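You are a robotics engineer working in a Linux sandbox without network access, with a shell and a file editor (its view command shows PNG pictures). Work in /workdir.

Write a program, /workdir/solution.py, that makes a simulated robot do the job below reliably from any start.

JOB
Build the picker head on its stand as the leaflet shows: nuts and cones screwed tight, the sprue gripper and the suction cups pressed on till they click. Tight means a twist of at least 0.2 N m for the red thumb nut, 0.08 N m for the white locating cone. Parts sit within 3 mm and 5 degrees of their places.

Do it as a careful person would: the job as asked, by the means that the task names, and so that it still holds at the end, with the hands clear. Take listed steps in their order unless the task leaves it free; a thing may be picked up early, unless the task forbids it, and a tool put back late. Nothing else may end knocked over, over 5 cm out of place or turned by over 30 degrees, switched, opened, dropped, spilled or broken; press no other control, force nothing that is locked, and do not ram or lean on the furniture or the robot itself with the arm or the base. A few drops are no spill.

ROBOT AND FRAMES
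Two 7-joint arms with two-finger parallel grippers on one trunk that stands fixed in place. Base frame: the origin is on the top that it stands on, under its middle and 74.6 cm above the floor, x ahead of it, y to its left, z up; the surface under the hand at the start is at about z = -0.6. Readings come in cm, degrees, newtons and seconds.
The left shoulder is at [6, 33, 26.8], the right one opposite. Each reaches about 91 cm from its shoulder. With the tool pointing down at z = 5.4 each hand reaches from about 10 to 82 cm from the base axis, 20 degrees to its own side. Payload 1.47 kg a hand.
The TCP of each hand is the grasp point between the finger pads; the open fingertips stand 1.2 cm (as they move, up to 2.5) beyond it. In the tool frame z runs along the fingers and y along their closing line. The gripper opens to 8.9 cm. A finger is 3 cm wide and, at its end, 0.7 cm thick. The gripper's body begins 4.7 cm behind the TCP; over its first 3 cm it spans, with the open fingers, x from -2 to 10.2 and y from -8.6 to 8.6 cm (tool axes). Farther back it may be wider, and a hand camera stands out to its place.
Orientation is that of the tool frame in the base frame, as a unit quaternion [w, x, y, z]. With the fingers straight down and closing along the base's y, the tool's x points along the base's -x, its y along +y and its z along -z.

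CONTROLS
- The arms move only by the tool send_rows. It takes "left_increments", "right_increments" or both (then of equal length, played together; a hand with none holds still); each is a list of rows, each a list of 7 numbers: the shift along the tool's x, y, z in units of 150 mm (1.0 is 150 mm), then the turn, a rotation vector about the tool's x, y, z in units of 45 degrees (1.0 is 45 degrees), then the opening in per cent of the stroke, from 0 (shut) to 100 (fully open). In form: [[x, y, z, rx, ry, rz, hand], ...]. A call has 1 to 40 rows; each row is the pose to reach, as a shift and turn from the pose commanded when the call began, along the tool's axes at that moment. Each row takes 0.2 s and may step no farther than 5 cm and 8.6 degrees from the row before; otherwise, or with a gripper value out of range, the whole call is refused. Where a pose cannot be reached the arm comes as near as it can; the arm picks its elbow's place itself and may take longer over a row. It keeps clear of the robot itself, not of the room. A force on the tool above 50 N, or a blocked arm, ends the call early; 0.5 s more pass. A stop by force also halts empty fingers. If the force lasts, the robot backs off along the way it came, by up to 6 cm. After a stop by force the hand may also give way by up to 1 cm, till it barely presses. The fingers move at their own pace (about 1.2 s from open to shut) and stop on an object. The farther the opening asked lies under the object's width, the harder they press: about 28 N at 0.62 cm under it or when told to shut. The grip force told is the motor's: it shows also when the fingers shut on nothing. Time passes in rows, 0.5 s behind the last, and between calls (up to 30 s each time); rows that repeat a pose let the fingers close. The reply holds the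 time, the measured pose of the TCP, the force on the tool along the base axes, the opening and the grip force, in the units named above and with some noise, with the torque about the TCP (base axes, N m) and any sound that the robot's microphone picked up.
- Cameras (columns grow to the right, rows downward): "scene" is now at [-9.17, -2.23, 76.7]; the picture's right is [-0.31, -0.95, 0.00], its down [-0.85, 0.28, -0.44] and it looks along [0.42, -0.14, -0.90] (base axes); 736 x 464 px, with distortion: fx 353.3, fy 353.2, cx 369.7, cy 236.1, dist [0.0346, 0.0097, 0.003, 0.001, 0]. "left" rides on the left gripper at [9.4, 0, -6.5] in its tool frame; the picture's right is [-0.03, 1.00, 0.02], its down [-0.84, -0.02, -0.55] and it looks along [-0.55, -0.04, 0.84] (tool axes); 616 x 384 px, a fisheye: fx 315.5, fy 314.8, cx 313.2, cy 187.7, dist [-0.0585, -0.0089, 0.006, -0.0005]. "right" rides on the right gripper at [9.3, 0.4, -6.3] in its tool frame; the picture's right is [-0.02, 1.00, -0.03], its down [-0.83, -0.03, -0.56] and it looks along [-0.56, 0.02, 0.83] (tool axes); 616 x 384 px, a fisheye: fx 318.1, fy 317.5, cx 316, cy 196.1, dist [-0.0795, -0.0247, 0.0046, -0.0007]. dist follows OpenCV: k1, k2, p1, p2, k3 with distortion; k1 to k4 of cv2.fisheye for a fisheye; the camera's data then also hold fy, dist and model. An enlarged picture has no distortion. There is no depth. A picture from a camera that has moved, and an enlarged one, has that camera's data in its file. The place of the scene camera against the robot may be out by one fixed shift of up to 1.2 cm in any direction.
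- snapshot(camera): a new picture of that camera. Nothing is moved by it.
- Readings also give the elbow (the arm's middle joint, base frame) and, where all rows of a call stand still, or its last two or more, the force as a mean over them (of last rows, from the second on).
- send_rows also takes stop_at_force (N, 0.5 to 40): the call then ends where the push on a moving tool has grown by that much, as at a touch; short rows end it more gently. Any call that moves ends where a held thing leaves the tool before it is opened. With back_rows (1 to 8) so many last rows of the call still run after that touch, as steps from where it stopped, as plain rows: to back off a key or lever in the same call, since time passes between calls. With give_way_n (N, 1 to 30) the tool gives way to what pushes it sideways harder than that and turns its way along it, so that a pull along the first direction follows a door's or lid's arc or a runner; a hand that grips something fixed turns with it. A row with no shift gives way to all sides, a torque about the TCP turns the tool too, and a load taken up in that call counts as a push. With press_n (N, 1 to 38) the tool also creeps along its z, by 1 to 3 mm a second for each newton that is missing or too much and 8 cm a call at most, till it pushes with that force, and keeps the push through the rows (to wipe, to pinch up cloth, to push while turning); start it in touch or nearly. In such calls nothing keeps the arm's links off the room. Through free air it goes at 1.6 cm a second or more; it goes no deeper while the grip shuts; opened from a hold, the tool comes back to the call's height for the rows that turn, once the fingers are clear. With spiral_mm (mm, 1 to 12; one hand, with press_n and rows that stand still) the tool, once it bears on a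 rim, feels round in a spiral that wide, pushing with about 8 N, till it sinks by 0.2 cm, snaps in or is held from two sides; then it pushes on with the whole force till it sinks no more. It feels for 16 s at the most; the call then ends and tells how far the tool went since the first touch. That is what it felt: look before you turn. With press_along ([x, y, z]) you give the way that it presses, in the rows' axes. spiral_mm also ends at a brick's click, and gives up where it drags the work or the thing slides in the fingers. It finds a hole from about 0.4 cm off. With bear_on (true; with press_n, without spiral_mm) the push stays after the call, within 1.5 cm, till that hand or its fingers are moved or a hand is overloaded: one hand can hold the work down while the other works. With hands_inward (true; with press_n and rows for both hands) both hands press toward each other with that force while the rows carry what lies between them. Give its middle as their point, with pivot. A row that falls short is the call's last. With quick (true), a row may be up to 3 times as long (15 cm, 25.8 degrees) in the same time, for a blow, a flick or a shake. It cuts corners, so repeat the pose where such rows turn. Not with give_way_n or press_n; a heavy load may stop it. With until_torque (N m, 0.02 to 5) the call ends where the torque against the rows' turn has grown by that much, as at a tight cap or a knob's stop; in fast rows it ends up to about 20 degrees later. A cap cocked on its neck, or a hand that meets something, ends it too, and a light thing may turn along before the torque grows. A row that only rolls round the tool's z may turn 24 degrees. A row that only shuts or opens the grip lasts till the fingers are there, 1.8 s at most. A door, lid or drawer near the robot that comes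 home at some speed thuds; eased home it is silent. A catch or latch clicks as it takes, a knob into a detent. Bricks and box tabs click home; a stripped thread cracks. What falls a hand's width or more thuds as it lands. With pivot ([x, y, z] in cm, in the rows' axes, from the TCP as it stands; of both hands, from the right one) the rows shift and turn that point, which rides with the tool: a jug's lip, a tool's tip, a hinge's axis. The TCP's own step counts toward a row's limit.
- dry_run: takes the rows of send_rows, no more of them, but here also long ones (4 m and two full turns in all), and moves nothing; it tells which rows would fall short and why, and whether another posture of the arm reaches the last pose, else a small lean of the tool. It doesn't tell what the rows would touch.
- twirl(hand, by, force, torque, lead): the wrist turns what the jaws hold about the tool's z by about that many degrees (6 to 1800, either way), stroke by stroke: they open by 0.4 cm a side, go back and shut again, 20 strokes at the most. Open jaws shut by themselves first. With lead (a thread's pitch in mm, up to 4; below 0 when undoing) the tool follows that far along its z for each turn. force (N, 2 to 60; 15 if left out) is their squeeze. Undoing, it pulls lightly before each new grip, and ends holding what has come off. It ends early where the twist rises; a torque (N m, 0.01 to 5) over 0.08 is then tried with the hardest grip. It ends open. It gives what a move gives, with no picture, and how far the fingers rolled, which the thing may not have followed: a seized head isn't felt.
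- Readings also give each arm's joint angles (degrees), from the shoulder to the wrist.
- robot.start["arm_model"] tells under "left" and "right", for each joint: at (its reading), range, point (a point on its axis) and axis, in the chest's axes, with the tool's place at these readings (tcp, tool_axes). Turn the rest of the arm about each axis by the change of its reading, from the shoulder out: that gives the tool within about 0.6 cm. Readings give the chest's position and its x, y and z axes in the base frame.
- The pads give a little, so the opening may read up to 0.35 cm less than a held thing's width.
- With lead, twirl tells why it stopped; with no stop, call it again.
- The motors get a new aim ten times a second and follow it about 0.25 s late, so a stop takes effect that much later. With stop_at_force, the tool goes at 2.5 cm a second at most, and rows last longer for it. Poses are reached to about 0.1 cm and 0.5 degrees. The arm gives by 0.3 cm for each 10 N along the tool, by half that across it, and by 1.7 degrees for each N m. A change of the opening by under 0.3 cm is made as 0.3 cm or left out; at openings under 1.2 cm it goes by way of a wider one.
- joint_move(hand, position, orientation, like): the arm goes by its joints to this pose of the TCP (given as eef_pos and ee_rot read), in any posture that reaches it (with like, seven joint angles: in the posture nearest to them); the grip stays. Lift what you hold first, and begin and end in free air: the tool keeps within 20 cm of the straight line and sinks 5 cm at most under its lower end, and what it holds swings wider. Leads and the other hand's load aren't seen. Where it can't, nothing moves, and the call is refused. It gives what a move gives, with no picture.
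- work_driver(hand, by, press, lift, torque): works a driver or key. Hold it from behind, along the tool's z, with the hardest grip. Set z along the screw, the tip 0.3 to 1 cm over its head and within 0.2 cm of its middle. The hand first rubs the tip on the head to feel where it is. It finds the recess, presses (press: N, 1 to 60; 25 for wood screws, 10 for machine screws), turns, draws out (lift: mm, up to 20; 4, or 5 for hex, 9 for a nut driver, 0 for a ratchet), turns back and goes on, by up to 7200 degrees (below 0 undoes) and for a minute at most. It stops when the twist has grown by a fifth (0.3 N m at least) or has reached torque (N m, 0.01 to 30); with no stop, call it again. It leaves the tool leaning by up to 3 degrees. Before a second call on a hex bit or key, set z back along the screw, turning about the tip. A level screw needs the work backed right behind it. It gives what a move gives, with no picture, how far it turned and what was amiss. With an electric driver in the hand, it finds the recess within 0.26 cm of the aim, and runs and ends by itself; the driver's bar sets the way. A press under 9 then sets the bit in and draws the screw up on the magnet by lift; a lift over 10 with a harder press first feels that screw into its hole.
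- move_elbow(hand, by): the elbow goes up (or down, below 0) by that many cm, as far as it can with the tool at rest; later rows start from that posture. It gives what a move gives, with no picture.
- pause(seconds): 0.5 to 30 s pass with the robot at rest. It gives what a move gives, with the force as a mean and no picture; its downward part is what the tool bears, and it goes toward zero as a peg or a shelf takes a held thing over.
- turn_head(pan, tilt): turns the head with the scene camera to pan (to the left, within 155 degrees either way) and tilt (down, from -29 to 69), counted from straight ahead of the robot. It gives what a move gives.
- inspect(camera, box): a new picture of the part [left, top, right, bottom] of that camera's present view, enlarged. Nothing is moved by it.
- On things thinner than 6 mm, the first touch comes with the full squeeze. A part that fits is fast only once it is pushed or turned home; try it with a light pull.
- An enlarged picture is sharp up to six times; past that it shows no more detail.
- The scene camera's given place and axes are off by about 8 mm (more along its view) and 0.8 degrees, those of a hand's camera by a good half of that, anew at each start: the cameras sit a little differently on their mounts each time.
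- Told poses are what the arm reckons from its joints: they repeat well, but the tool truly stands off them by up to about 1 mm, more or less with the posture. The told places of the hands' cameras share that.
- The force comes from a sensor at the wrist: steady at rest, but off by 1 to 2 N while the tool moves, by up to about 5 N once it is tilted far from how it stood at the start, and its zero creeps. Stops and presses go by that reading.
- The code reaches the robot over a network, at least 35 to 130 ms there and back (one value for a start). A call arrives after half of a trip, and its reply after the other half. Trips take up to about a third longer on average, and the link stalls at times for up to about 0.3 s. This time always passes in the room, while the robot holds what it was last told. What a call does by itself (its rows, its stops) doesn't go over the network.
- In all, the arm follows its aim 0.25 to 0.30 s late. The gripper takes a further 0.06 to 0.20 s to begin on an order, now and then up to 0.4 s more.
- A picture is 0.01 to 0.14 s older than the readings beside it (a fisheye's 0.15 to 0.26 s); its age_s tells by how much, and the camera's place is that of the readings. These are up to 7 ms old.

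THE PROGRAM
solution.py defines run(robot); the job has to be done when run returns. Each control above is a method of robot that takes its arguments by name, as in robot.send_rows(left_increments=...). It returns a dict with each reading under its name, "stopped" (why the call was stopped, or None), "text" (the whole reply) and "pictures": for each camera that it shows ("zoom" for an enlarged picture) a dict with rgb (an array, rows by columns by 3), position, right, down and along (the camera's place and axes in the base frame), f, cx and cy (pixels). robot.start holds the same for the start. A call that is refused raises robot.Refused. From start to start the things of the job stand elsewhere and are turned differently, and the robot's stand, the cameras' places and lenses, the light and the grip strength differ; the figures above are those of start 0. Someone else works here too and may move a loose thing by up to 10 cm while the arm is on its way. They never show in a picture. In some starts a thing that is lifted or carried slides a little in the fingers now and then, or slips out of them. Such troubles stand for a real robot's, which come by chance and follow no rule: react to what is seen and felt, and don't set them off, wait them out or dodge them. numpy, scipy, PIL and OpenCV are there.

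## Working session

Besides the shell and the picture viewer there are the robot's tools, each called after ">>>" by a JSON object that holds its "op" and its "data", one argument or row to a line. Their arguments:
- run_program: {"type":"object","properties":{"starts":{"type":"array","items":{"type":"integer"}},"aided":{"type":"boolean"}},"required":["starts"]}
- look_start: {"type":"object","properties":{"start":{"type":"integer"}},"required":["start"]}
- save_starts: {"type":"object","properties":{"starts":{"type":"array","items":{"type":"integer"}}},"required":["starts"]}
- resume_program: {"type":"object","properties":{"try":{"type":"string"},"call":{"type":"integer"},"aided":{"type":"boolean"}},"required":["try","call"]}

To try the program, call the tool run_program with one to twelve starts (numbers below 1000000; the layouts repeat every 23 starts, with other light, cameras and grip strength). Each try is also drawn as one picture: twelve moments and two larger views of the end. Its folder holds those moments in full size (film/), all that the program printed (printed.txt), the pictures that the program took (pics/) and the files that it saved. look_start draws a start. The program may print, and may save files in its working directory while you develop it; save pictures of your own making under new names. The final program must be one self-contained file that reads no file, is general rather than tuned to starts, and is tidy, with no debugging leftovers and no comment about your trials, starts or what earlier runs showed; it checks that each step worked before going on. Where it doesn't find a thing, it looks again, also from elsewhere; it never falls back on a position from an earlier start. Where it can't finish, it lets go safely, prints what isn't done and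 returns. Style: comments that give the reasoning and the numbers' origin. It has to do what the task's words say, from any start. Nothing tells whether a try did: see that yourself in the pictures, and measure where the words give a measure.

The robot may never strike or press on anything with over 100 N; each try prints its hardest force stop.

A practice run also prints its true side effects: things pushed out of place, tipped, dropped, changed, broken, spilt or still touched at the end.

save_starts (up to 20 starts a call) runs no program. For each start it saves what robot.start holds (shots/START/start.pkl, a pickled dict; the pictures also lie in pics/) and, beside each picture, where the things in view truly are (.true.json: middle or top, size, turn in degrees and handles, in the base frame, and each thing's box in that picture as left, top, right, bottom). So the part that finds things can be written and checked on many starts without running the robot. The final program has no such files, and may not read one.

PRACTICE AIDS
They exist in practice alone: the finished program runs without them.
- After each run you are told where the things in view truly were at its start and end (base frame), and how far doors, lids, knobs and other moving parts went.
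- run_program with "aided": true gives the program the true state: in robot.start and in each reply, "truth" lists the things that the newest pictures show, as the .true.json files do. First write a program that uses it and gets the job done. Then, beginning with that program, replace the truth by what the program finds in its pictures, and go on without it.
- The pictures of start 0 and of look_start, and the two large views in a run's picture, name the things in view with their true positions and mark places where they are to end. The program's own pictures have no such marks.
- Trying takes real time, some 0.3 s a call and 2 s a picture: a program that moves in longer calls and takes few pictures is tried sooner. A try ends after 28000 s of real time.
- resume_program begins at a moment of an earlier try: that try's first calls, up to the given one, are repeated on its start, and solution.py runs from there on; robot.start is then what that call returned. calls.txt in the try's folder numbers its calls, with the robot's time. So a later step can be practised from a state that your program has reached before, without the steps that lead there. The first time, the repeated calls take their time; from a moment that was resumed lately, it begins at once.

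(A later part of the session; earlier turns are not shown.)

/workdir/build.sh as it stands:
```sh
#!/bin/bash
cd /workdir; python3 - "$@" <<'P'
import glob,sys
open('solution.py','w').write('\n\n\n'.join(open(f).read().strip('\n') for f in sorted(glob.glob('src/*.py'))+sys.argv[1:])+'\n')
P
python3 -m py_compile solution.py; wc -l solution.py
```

```bash
cd /workdir && cat src/c_vision.py src/e_finding.py
```

```text
# ------------------------------------------------------------------ vision

def told_camera_pose(picture):
    axes = np.array([picture["right"], picture["down"], picture["along"]], float).T
    return Pose(Rotation.from_matrix(axes).as_matrix(), picture["position"])


def sample(image, pixels):
    """Bilinear values at an (n, m, 2) array of pixel places."""
    return cv2.remap(image, pixels.astype(np.float32), None, cv2.INTER_LINEAR,
                     borderMode=cv2.BORDER_REPLICATE)


def ramp(value, low, high):
    return np.clip((value - low) / (high - low), 0, 1)


def solid_clouds(bodies):
    return [body.point(solid.skin(max(body.radius / 12, 0.6)))
            for body in bodies for solid in body.shape.solids]


@dataclass(eq=False)
class Camera:
    """What is learnt about a camera while it is used."""
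    fix: Pose = Pose()            # its true pose in its told one
    white: tuple = None           # how it shows the white of the walls and the arms
    bench: tuple = None           # the bench's tints

    def learn_colours(self, views):
        """The walls and the arms make up the lightest eighth of what is not burnt out."""
        pixels = np.vstack([view.rgb[::3, ::3].reshape(-1, 3) for view in views])
        pixels = pixels[pixels.max(1) < 250]
        light = pixels.min(1)
        self.white = np.median(pixels[light >= np.percentile(light, 88)], 0).astype(np.float32)
        # The bench is the one large surface that is short of red.
        tints = np.vstack([np.dstack(view.tints()).reshape(-1, 3)[::7] for view in views])
        tints = tints[tints[:, 2] > -2.2]
        self.bench = np.median(tints[tints[:, 0] < 0.6 * np.percentile(tints[:, 0], 5)], 0)


class View:
    """A picture with its lens, and the parts of the robot that stood in front of it."""

    def __init__(self, picture, camera, own_bodies=(), own_balls=()):
        self.picture, self.camera = picture, camera
        self.own_bodies, self.own_balls = own_bodies, own_balls
        self.rgb = np.ascontiguousarray(picture["rgb"], np.uint8)
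        self.size = np.array(self.rgb.shape[1::-1])
        self.focal = np.array([picture["f"], picture.get("fy", picture["f"])])
        self.centre = np.array([picture["cx"], picture["cy"]])
        self.model, self.dist = picture.get("model"), picture.get("dist")
        self.told = told_camera_pose(picture)
        self._slopes = None

    @property
    def pose(self):
        return self.told @ self.camera.fix

    def reduced(self, point, pixels_per_cm):
        """The same view with no more than so many pixels to the cm at a point."""
        factor = int(self.pixels_per_cm(point) / pixels_per_cm + 0.5)
        if factor < 2:
            return self
        width, height = self.size // factor
        rgb = cv2.resize(self.rgb[:height * factor, :width * factor], (width, height),
                         interpolation=cv2.INTER_AREA)
        (f, fy), (cx, cy) = self.focal / factor, (self.centre + 0.5) / factor - 0.5
        return View({**self.picture, "rgb": rgb, "f": f, "fy": fy, "cx": cx, "cy": cy},
                    self.camera, self.own_bodies, self.own_balls)

    def pixels(self, local):
        """Pixel places of points given in the camera's own axes."""
        x, y, z = np.moveaxis(local, -1, 0)
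        k = self.dist
        if self.model == "fisheye":
            r = np.maximum(np.hypot(x, y), 1e-9)
            a = np.arctan2(r, z)
            # Past 1.45 rad the polynomial folds back; such points are sent off the picture.
            gain = np.where(a < 1.45, a * np.polyval([*k[::-1], 1], a * a), 9) / r
            x, y = x * gain, y * gain
        else:
            z = np.maximum(z, 1e-3)
            x, y = x / z, y / z
            if k is not None:
                rr = x * x + y * y
                gain = 1 + k[0] * rr + k[1] * rr ** 2 + k[4] * rr ** 3
                gain = np.where(rr < 3, gain, 9)
                x, y = (x * gain + 2 * k[2] * x * y + k[3] * (rr + 2 * x * x),
                        y * gain + k[2] * (rr + 2 * y * y) + 2 * k[3] * x * y)
        return np.stack([x, y], -1) * self.focal + self.centre

    def project(self, points):
        return self.pixels(self.pose.local(points))

    def shows(self, pixels, border=3):
        return ((pixels >= border) & (pixels < self.size - border)).all(-1)

    def pixels_per_cm(self, point):
        return self.focal[0] / norm(point - self.pose.p)

    def tints(self):
        """Logarithms of red and of blue over green, and of the lightness against white."""
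        image = (cv2.GaussianBlur(self.rgb.astype(np.float32), (0, 0), 1) + 2) / self.camera.white
        red, green, blue = np.log(cv2.split(image))
        return red - green, blue - green, np.log(image.mean(2))

    @cached_property
    def colours(self):
        """For each colour, how well each pixel shows it, from 0 to 1. The bounds lie in the
        gaps between the clusters that the materials form among these logarithms."""
        red, blue, light = self.tints()
        bench_red, bench_blue, bench_light = self.camera.bench
        benchlike = red / bench_red                     # sheen takes it from 1 toward 0
        beside = blue - np.clip(benchlike, 0, 1.6) * bench_blue
        grey = ramp(abs(benchlike), 0.45, 0.25) * ramp(abs(blue), 0.35, 0.2)
        maps = {
            # A black thing mirrors the bench's tint, but weakly and darkly.
            "bench": ramp(benchlike - 0.2 * ramp(light - bench_light, 0.4, 0), 0.3, 0.5)
                     * ramp(abs(beside), 0.25, 0.15) * ramp(light - bench_light, -1.1, -0.8),
            "red": ramp(red + 0.6 * np.minimum(blue, 0), 0.12, 0.35) * ramp(light, -2.6, -2.2),
            "blue": ramp(blue - max(bench_blue, 0), 0.12, 0.3) * ramp(red, -0.1, -0.25),
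            "brass": ramp(-np.maximum(beside, blue) - np.maximum(red, 0), 0.1, 0.3)
                     * ramp(light, -2.5, -2.1),
            "pale": grey * ramp(light, -1.05, -0.75),
            "dark": grey * ramp(light, -0.6, -0.9)}
        return {name: image.astype(np.float32) for name, image in maps.items()}

    def only(self, colour):
        """The same view, white where it shows a colour and black elsewhere."""
        rgb = np.dstack([255 * (cv2.blur(self.colours[colour], (3, 3)) > 0.4)] * 3)
        return View({**self.picture, "rgb": rgb}, self.camera, self.own_bodies, self.own_balls)

    def blot(self, mask, clouds):
        """A mask with 0 over each cloud of points."""
        mask = mask.copy()
        for cloud in clouds:
            pixels = self.project(cloud)
            pixels = pixels[self.shows(pixels, -self.size.max())]
            if len(pixels):
                cv2.fillConvexPoly(mask, cv2.convexHull(pixels.round().astype(np.int32)), 0)
        return cv2.erode(mask, np.ones((3, 3)), borderValue=0)

    @cached_property
    def unhidden(self):
        """1 where the picture shows neither the robot nor the fisheye's black rim."""
        mask = np.zeros(self.rgb.shape[:2], np.float32)
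        rim = 0.93 * self.focal[0] if self.model == "fisheye" else 9 * self.focal[0]
        cv2.circle(mask, self.centre.astype(int), int(rim), 1, cv2.FILLED)
        ball = unit(Box(2, 2, -1, 1).skin(0.7))
        return self.blot(mask, [*solid_clouds(self.own_bodies),
                                *(b[:3] + b[3] * ball for b in self.own_balls)])

    def uncovered(self, bodies):
        return self.blot(self.unhidden, solid_clouds(bodies))

    def edge_strength(self, pixels, normals):
        """Colour change per pixel across given normals, where 1 is three times the picture's
        grain. The root evens out dark and light."""
        if self._slopes is None:
            image = np.sqrt(self.rgb.astype(np.float32) + 8) * 16
            image = cv2.GaussianBlur(image, (0, 0), 1.2 if self.dist is None else 0.7)
            self._slopes = [cv2.Sobel(image, -1, *order, scale=1 / 8) for order in ((1, 0), (0, 1))]
            self.grain = np.median(norm(self._slopes[0][::4, ::4], axis=2))
        across = sum(sample(slope, pixels) * normals[:, None, k, None]
                     for k, slope in enumerate(self._slopes))
        return norm(across, axis=2) / max(3 * self.grain, 1.2)


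class Outline:
    """The edges of a body that a view should show, as pixels and normals."""

    def __init__(self, view, body, others=()):
        local, tangents = body.edges(view.pose.p)
        points = body.point(local)
        pixels = view.project(points)
        along = (view.project(points + 0.01 * tangents) - pixels) / 0.01
        self.gain = view.pixels_per_cm(body.middle)
        # An edge that is seen within 15 degrees of end-on has no clear direction.
        keep = view.shows(pixels) & (norm(along, axis=1) > 0.25 * self.gain)
        keep[keep] = in_sight(points[keep], view.pose.p, [body, *others])
        self.view, self.keep, self.local, self.pixels = view, keep, local[keep], pixels[keep]
        self.normals = unit(along[keep])[:, ::-1] * [1, -1]

    def match(self, reach):
        """Find the picture's edge within `reach` pixels of each point, favouring near ones."""
        steps = np.arange(-np.ceil(reach) - 1, np.ceil(reach) + 2)
        s = self.view.edge_strength(
            self.pixels[:, None] + steps[:, None] * self.normals[:, None], self.normals)
        before, peak, after = s[:, :-2], s[:, 1:-1], s[:, 2:]
        merit = np.sqrt(peak) * ((peak >= before) & (peak > after) & (peak > 1))
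        merit = merit * np.exp(-(steps[1:-1] / reach) ** 2)
        best = np.arange(len(s)), merit.argmax(1)
        bend = np.minimum(before[best] - 2 * peak[best] + after[best], -1e-6)
        self.offsets = steps[1:-1][best[1]] + np.clip((before - after)[best] / (2 * bend), -1, 1)
        self.weights = np.where(merit[best] > 0, np.minimum(peak[best] / 4, 1), 0)
        self.targets = self.pixels + self.offsets[:, None] * self.normals
        return self

    def misses(self, body, camera=None):
        """How far, in pixels, the matched edges lie from those of a body so placed."""
        local = (camera or self.view.pose).local(body.point(self.local))
        return ((self.view.pixels(local) - self.targets) * self.normals).sum(1)


def robust_fit(misses, weights, x, spread, tolerance, rounds=3):
    """Gauss-Newton that discounts misses beyond `tolerance`, with x held to 0 +- spread."""
    x = np.array(x, float)
    r = misses(x)
    J = np.array([(misses(x + 1e-4 * e) - r) / 1e-4 for e in np.eye(len(x))]).T
    prior = np.diag(1 / np.square(spread))
    for _ in range(rounds):
        w = weights / (1 + (r / tolerance) ** 2) ** 2 / tolerance ** 2
        step = -np.linalg.solve(J.T @ (J * w[:, None]) + prior, J.T @ (w * r) + prior @ x)
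        x, r = x + step, r + J @ step
    return x


def fit_body(views, body, spread, others=(), axes=np.eye(3), reach=0.2):
    """Move a body onto the edges in the views. `spread` tells how far it may be off, in cm
    and degrees about `axes`. Gives the body and the share of its outline that was seen.

    Some edges always lack contrast, so a right fit shows 0.6 to 0.9. Chance edges give a wrong
    one up to about 0.35. The bounds that the callers set lie between the two."""
    def placed(x):
        return body.at(body.pose.nudged(np.r_[axes @ x[:3], axes @ x[3:]], body.middle))

    def outlines(x, reach):
        found = [Outline(view, placed(x), [*others, *view.own_bodies]) for view in views]
        return [o.match(max(reach * o.gain, 2.5)) for o in found if len(o.pixels)]

    x = np.zeros(6)
    for r in np.geomspace(reach, 0.025, 5):
        seen = outlines(x, r)
        if not seen:
            return body, 0.0
        # Neighbouring points err alike, so each counts for a tenth of a measurement.
        x = robust_fit(lambda x: np.concatenate([o.misses(placed(x)) for o in seen]),
                       np.concatenate([o.weights for o in seen]) / 10, x, spread,
                       max(r * seen[0].gain / 2, 1.2))
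    hits = [(abs(o.misses(placed(x))) < max(0.025 * o.gain, 1.2)) & (o.weights > 0) for o in seen]
    return placed(x), np.concatenate(hits).mean()


def search_body(views, guesses, span, step, others=(), axes=(X, Y)):
    """Slide each guess along some axes by up to `span` cm; give the one whose outline then lies
    best on edges. The views are coarsened until an edge is about as wide as a step."""
    views = [view.reduced(guesses[0].middle, 1.7 / step) for view in views]
    steps = spaced(-span, span, step)
    shifts = lattice(*[steps] * len(axes)).reshape(-1, len(axes)) @ np.array(axes)
    found = []
    for body in guesses:
        total, count = np.zeros(len(shifts)), 10
        for view in views:
            outline = Outline(view, body, [*others, *view.own_bodies])
            if len(outline.pixels):
                pixels = view.project(body.point(outline.local)[:, None] + shifts)
                strength = view.edge_strength(pixels, outline.normals)
                total, count = total + (strength / (strength + 2)).sum(0), count + len(pixels)
        found.append((total.max() / count, body.shifted(shifts[total.argmax()])))
    return max(found, key=lambda pair: pair[0])[1]
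# ---------------------------------------------------------- finding things

class Chart:
    """A grid over the bench on which pictures are laid, as if seen from straight above."""

    def __init__(self, views, low, high, cell, known=()):
        self.views, self.cell = views, cell
        xs, ys = (np.arange(a, b, cell) for a, b in zip(low[:2], high[:2]))
        self.places = lattice(xs, ys, [0])[:, :, 0]
        self.masks = [view.uncovered(known) for view in views]
        self.free = np.ones(self.places.shape[:2], bool)      # not taken up by a known thing
        self.on_bench = self.free.copy()
        self.layers = {}

    def layer(self, colour, level):
        """For each view, how much each place shows of a colour and how well it is seen."""
        for view, mask in zip(self.views, self.masks):
            pixels = view.project(self.places + level * Z)
            steepness = unit(view.pose.p - self.places - level * Z)[..., 2]
            yield sample(view.colours[colour], pixels), sample(mask, pixels) * steepness ** 4

    def mean(self, colour, level):
        key = colour, round(2 * level) / 2
        if key not in self.layers:
            shown, seen = np.swapaxes(list(self.layer(*key)), 0, 1)
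            self.layers[key] = (shown * seen).sum(0) / (seen.sum(0) + 1e-3)
        return self.layers[key] * self.free

    def hidden(self, level, share=0.01):
        """The places at a level through which under this share of the pictures show the bench."""
        shown, seen = np.swapaxes(list(self.layer("bench", level)), 0, 1)
        seen = seen > 0.01
        return ((seen & (shown > 0.3)).sum(0) < share * seen.sum(0)) & self.free & self.on_bench

    def cross_out(self, body, margin):
        """Leave out the places that a body takes up, at any height."""
        near = norm((self.places - body.middle)[..., :2], axis=-1) < body.radius + margin
        heights = body.skin(max(body.radius / 8, 0.4))[:, 2]
        for z in np.linspace(heights.min(), heights.max(), 5):
            self.free[near] &= body.distance(self.places[near] + z * Z, margin + 0.1) > margin

    def match(self, body, image, level, yaws):
        """Where a layer best fills a body's section at a level and leaves its rim empty.
        The body is given at x = y = 0. Gives the merit and the body at that place. The merit is
        1 at best; glare, shadow or a close neighbour may take more than half of that."""
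        steps = np.arange(0, body.radius + norm(body.middle[:2]) + 1.5, self.cell)
        patch = lattice(*[np.r_[-steps[:0:-1], steps]] * 2, [level])[:, :, 0]
        gap = replace(body, shape=Shape(body.shape.solids[:1])).distance(patch, 9)
        inside, rim = gap < 0.05, (gap > 0.3) & (gap < 0.9 + body.radius / 12)
        kernel = (inside / inside.sum() - rim / rim.sum()).astype(np.float32)
        image, found = image.astype(np.float32), []
        for yaw in yaws:
            spin = cv2.getRotationMatrix2D((len(steps) - 1,) * 2, float(yaw), 1)
            merit = cv2.filter2D(image, -1, cv2.warpAffine(kernel, spin, kernel.shape),
                                 borderType=cv2.BORDER_CONSTANT) * self.on_bench
            found.append((merit.max(), yaw, merit.argmax()))
        merit, yaw, index = max(found)
        return merit, body.at(Pose(turn(Z, yaw), self.places.reshape(-1, 3)[index]) @ body.pose)


def find_bench(views):
    """The bench top as a thin slab whose x points to its far edge, or None."""
    chart = Chart(views, (-60, -120), (110, 120), 1.0)
    shown = ndimage.binary_opening(chart.mean("bench", 0) > 0.8, iterations=2)
    labels, _ = ndimage.label(ndimage.binary_closing(shown, iterations=2))
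    large = (labels > 0) & (np.bincount(labels.ravel())[labels] > 120)     # a hand's size or more
    if not large.any():
        return None
    middle, (size_x, size_y), yaw = cv2.minAreaRect(chart.places[large][:, :2].astype(np.float32))
    if size_x > size_y:
        size_x, size_y, yaw = size_y, size_x, yaw + 90
    return fixed(Box(size_x, size_y, -1, 0), pose=Pose(turn(Z, wrap(2 * yaw) / 2), (*middle, 0)))


def inset(bench, points):
    """How far inside the bench's outline points lie."""
    return (bench.shape.half - abs(bench.pose.local(points)))[..., :2].min(-1)


def bench_chart(views, bench, cell, known):
    corners = bench.skin(200)
    chart = Chart(views, corners.min(0) - 2, corners.max(0) + 2, cell, [*MAST, *ARM_PLUGS, *known])
    chart.on_bench = inset(bench, chart.places) > 1.5
    for foot in ARM_FEET:
        chart.free &= norm(chart.places - foot.pose.p, axis=-1) > 8
    return chart


def find_leaflet(views, bench, level):
    """The largest thing that hides the bench. Its print is ignored: only its outline counts."""
    chart = bench_chart(views, bench, 1.0, [])
    merit, leaflet = chart.match(Body(LEAFLET_SHAPE, Pose(p=level * Z)), chart.hidden(level),
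                                 level + 0.1, range(0, 180, 2))
    if merit < 0.35:
        return None
    guesses = [replace(leaflet.spun(yaw), scale=scale)
               for yaw in spaced(-4.5, 4.5, 1.5) for scale in spaced(0.92, 1.08, 0.02)]
    views = [view.only("bench") for view in views]
    leaflet = search_body(views, guesses, 4.5, 0.5)
    return fit_body(views, leaflet, [1, 1, 0.01, 0.01, 0.01, 2], reach=0.8)[0]


def find_rack(chart, bench, scale, level, others):
    """The pale block that is wider than a rail. The walls are pale too, so the rim is left out."""
    rack = Body(RACK_SHAPE, Pose(p=level * Z), scale)
    pale = chart.mean("pale", rack.middle[2]) * (inset(bench, chart.places) > 7)
    merit, rack = chart.match(rack, pale, rack.middle[2], range(0, 180, 3))
    if merit < 0.6:
        return None
    near = best_views(chart.views, rack, others)
    rack = search_body(near, [rack.spun(yaw) for yaw in spaced(-3, 3, 1)], 0.8, 0.2)
    return fit_body(near, rack, [0.3, 0.3, 0.01, 0.01, 0.01, 2], reach=0.3)[0]


def find_stand(views, bench, known):
    """The stand's rough place: the one dark square of its size."""
    chart = bench_chart(views, bench, 0.5, [*ARM_FEET, *known])
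    merit, stand = chart.match(Body(STAND, Pose(p=4 * Z)), chart.mean("dark", 3.5), 3.5,
                               range(0, 90, 5))
    if merit < 0.25:
        return None
    guesses = [stand.spun(quarter + yaw) for quarter in (0, 90) for yaw in range(-15, 16, 3)]
    return search_body(views, guesses, 2, 0.4)


def sight_stand(view, stand, quarters):
    """The stand as one close picture shows it: its place, and its outline on the edges there."""
    fits = []
    for quarter in quarters:
        guesses = [replace(stand.spun(quarter + yaw), scale=stand.scale * factor)
                   for yaw in spaced(-3, 3, 1.5) for factor in spaced(0.88, 1.12, 0.03)]
        body = search_body([view], guesses, 1.8, 0.2)
        fits.append(fit_body([view], body, [1, 1, 1, 1.5, 1.5, 2], reach=0.3))
    body, share = max(fits, key=lambda fit: fit[1])
    return (body, Outline(view, body, view.own_bodies).match(3)) if share > 0.35 else (stand, None)


def adjust_cameras(outlines, stand, cameras, top=None):
    """Fit the stand's place and size and the cameras' seats to all outlines at once. Each
    picture may have been taken 0.5 mm off its told place. `top` is the plate's felt height."""
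    def unpack(x):
        pose = Pose(turn(Z, heading(stand.pose.R[:, 0]) + x[3]), start + x[:3])
        fixes = [Pose().nudged(step) for step in x[5:17].reshape(2, 6)]
        return Body(STAND, pose, 1 + x[4]), fixes, x[17:].reshape(-1, 3)

    def misses(x):
        body, fixes, slips = unpack(x)
        return np.concatenate([
            o.misses(body, (o.view.told @ fixes[cameras.index(o.view.camera)]).shifted(slip))
            for o, slip in zip(outlines, slips)])

    start = np.array([*stand.pose.p[:2], stand.pose.p[2] if top is None else top])
    spread = np.r_[2, 2, 1 if top is None else 0.02, 3, 0.1, [0.5] * 12, [0.05] * 3 * len(outlines)]
    x, weights = np.zeros(len(spread)), np.concatenate([o.weights for o in outlines]) / 10
    for tolerance in (100, 30, 10, 3, 1.5, 1):
        x = robust_fit(misses, weights * tolerance ** 2, x, spread, tolerance)
    stand, fixes, _ = unpack(x)
    for camera, fix in zip(cameras, fixes):
        camera.fix = fix
    return stand


def resting_parts(kind, scale, level):
    """A part in each of its resting poses, with its grip point over x = y = 0."""
    for R in kind.rests:
        part = Part(kind.shape, Pose(R), scale, kind)
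        yield part.shifted(-part.grip_point).resting_on(level)


def match_part(chart, part):
    """From one yaw to the next, a part's end moves by about 5 mm."""
    yaws = range(0, 180, 3) if part.kind is RAIL else range(0, 360, 10)
    level = part.grip_point[2]
    return chart.match(part, chart.mean(part.kind.colour, level), level,
                       [0] if part.spins_freely else yaws)


def fit_resting(views, part, span, others):
    """A resting part's exact place and the share of its outline seen, from a rough place. A part
    that lies gets a second fit, turned end for end."""
    step = max(0.1, 1.2 / max(view.pixels_per_cm(part.middle) for view in views))
    swing = np.degrees(0.7 / part.radius)
    yaws = [0] if part.spins_freely else spaced(-swing, swing, swing / 3)
    fits = []
    for end in (0, 180) if 45 < part.lean < 135 and part.kind is not RAIL else (0,):
        body = search_body(views, [part.swung(end + yaw) for yaw in yaws], span, step, others)
        spread = [0.3, 0.3, 0.02, 0.05, 0.05, 0.01 if part.spins_freely else 4]
        fits.append(fit_body(views, body, spread, others, reach=2 * step))
    return fits


def fit_held(view, part, tool_axes):
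    """A held part's exact place. It can only have slid along the pads and swung about their
    closing line; each wider swing is believed only if it explains the picture clearly better."""
    seen = search_body([view], [part], 0.2, 0.04, axes=tool_axes.T[:2])
    seen, best = fit_body([view], seen, [0.1, 0.05, 0.04, 0.5, 1, 0.5], (), tool_axes, 0.1)
    part = seen if best > 0.6 else part
    for most, enough in ((4, 0.88), (24, 0.8), (100, 0.5)):
        if best > enough:
            break
        guesses = [part.at(part.pose.turned(turn(tool_axes[:, 1], swing), part.grip_point))
                   for swing in spaced(-most, most, 8 / part.radius)]
        slid = search_body([view], guesses, 0.9, 0.08, axes=tool_axes.T[::2])
        slid, share = fit_body([view], slid, [0.4, 0.1, 0.4, 0.5, 6, 0.5], (), tool_axes)
        if share > max(best + 0.12, 0.5 + most / 500):
            seen = slid
        best = max(best, share)
    return seen


def best_views(views, body, others, count=3):
    """The views that show the most of a body, and from nearest."""
    def worth(view):
        points = body.skin(1.5)
        seen = view.shows(view.project(points)) & in_sight(points, view.pose.p, others)
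        return seen.mean() * view.pixels_per_cm(body.middle) * sample(
            view.unhidden, view.project(points)[None]).mean()

    return sorted(views, key=worth)[-count:]


def pick_out(chart, kind, scale, level, others):
    """How sure the most likely part of a kind on a chart is, and that part. Its colour gives up
    to 0.5 and its edges up to 1, so a part in plain view comes to more than 1."""
    matches = [match_part(chart, part) for part in resting_parts(kind, scale, level)]
    best, found = max(merit for merit, _ in matches), [(0, None)]
    for rest, (merit, part) in enumerate(matches):
        if merit > max(0.7 * best, 0.15):
            fits = fit_resting(best_views(chart.views, part, others), part, 0.8, others)
            # Where the pictures leave it open, a part more likely lies in its steadiest way.
            found += [(merit / 2 + share - 0.1 * (rest > 0), fitted) for fitted, share in fits]
    return max(found, key=lambda pair: pair[0])


class Haze:
    """How well pictures agree on a part's colour at each point in space. It serves to find a
    dropped part, which may lie on or against anything."""

    def __init__(self, views, kind, known):
        self.views, self.kind, self.known = views, kind, known
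        hiding = [body for body in known if body.shape not in (STAND, STAND_FOOT, ARM_FOOT)]
        alike = [body for body in hiding if getattr(body, "kind", kind).colour == kind.colour]
        # A pixel that a known thing covers speaks neither for the part nor against it.
        self.images = [np.maximum(view.colours[kind.colour] * view.uncovered(alike),
                                  0.35 * (1 - view.uncovered(hiding))) for view in views]

    def __call__(self, points):
        return np.mean([sample(image, view.project(points))
                        for view, image in zip(self.views, self.images)], 0)

    def peaks(self, low, high):
        """The places in a box where the colour is densest, the best first."""
        points = lattice(*(np.arange(a, b, 0.5) for a, b in zip(low, high)))
        haze = ndimage.gaussian_filter([self(plane) for plane in points], 1.3)
        tops = (haze == ndimage.maximum_filter(haze, 11)) & (haze > 0.4)
        return list(points[tops][np.argsort(-haze[tops])])

    def part_at(self, place, scale):
        """The part at a peak, or None. Many random attitudes each creep to where they fill the
        colour best; the edges then choose among them."""
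        shape, random, count = self.kind.shape, np.random.default_rng(0), 300
        skin = scale * (shape.solids[0].skin(0.9) - shape.middle)
        turns = Rotation.random(count, random).as_matrix()
        places, merits = np.tile(place, (count, 1)), np.zeros(count)
        for size in np.geomspace(1.5, 0.1, 120):
            twists = random.normal(0, size / norm(shape.half), (count, 3))
            new_turns = Rotation.from_rotvec(twists).as_matrix() @ turns
            new_places = places + random.normal(0, size / 2, (count, 3))
            merit = self(skin @ new_turns.transpose(0, 2, 1) + new_places[:, None]).mean(1)
            k = merit > merits
            turns[k], places[k], merits[k] = new_turns[k], new_places[k], merit[k]
        guesses = [Part(shape, Pose(turns[k], places[k]) @ Pose(p=-scale * shape.middle), scale,
                        self.kind) for k in np.argsort(-merits)[:120]]
        found = [search_body(self.views, guesses[k::8], 0.45, 0.15, self.known, (X, Y, Z))
                 for k in range(8)]
        for reach in (0.4, 0.25):
            fits = [fit_body(self.views, part, [0.5] * 3 + [20] * 3, self.known, reach=reach)
                    for part in found]
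            part, share = max(fits, key=lambda fit: fit[1])
            found = [part, part.swung(180, part.pose.R[:, 0])]
        # A fit that hides behind something has few edges left to be wrong about.
        skin = part.point(shape.solids[0].skin(0.5))
        in_view = np.mean([in_sight(skin, view.pose.p, self.known) for view in self.views])
        return part if share > 0.5 and in_view > 0.3 and self(skin[None]).mean() > 0.55 else None


class Clutter:
    """Whatever else stands on the bench: the space that few pictures see through."""

    def __init__(self, chart, level, parts):
        footprint = ndimage.binary_opening(chart.hidden(level, 0.4), np.ones((2, 2)))
        heights = np.cumprod([chart.hidden(level + z, 0.2) for z in range(1, 10)], 0).sum(0)
        heights = ndimage.maximum_filter(heights * footprint, 5)
        # What is 9 cm high may have a top too thin to show, like an aerial; but not within 18 cm
        # of an arm's column, where the shoulder sweeps over it.
        is_low = heights < 9
        for foot in ARM_FEET:
            is_low |= level_distance(chart.places, foot.pose.p) < 18
        self.heights = footprint * np.where(is_low, heights + 2, TALLEST_THING - 7)
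        self.places = chart.places + (level + 1) * Z
        self.corner = chart.places[0, 0] + level * Z - 12      # a rim for the arms' largest balls
        self.middle, self.radius, self.field = self.corner, np.inf, None
        self.leave_out(parts)

    def leave_out(self, parts):
        """Round a part, only what is clearly taller than it counts."""
        for part in parts:
            self.heights[(part.distance(self.places, 3) < 2.2) & (self.heights < 10)] = 0
        filled = self.heights[..., None] > np.arange(TALLEST_THING)
        self.field = ndimage.distance_transform_edt(~np.pad(filled, 12)).astype(np.float32) - 0.5

    def distance(self, points, within):
        cells = np.moveaxis(points - self.corner, -1, 0)
        return np.minimum(ndimage.map_coordinates(self.field, cells, order=1, cval=within), within)
```

```bash
cd /workdir && ./build.sh && rm -rf tmp/src_v025 && cp -r src tmp/src_v025 && (python3 -m pyflakes solution.py 2>&1 | head; awk 'length>100' solution.py | wc -l; grep -n -i -E "open\(|pickle|truth|debug|trial|start [0-9]|TODO|import os|import sys" solution.py); tail -14 solution.py
```

```text
2597 solution.py
python3.13: No module named pyflakes
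0
                self.recover(trouble)
        return False


def run(robot):
    job = Job(robot)
    try:
        job.build()
        print("The picker head is built.")
    except Exception as trouble:         # whatever the cause, the hands must still let go
        names = [kind.name for kind in KINDS for _ in kind.seats][len(job.room.built):]
        print(f"Giving up: {trouble}. Not mounted: {', '.join(names)}.")
    if job.room.stand:                   # without it, the hands have not gone down at all
        job.persist(job.withdraw)
```

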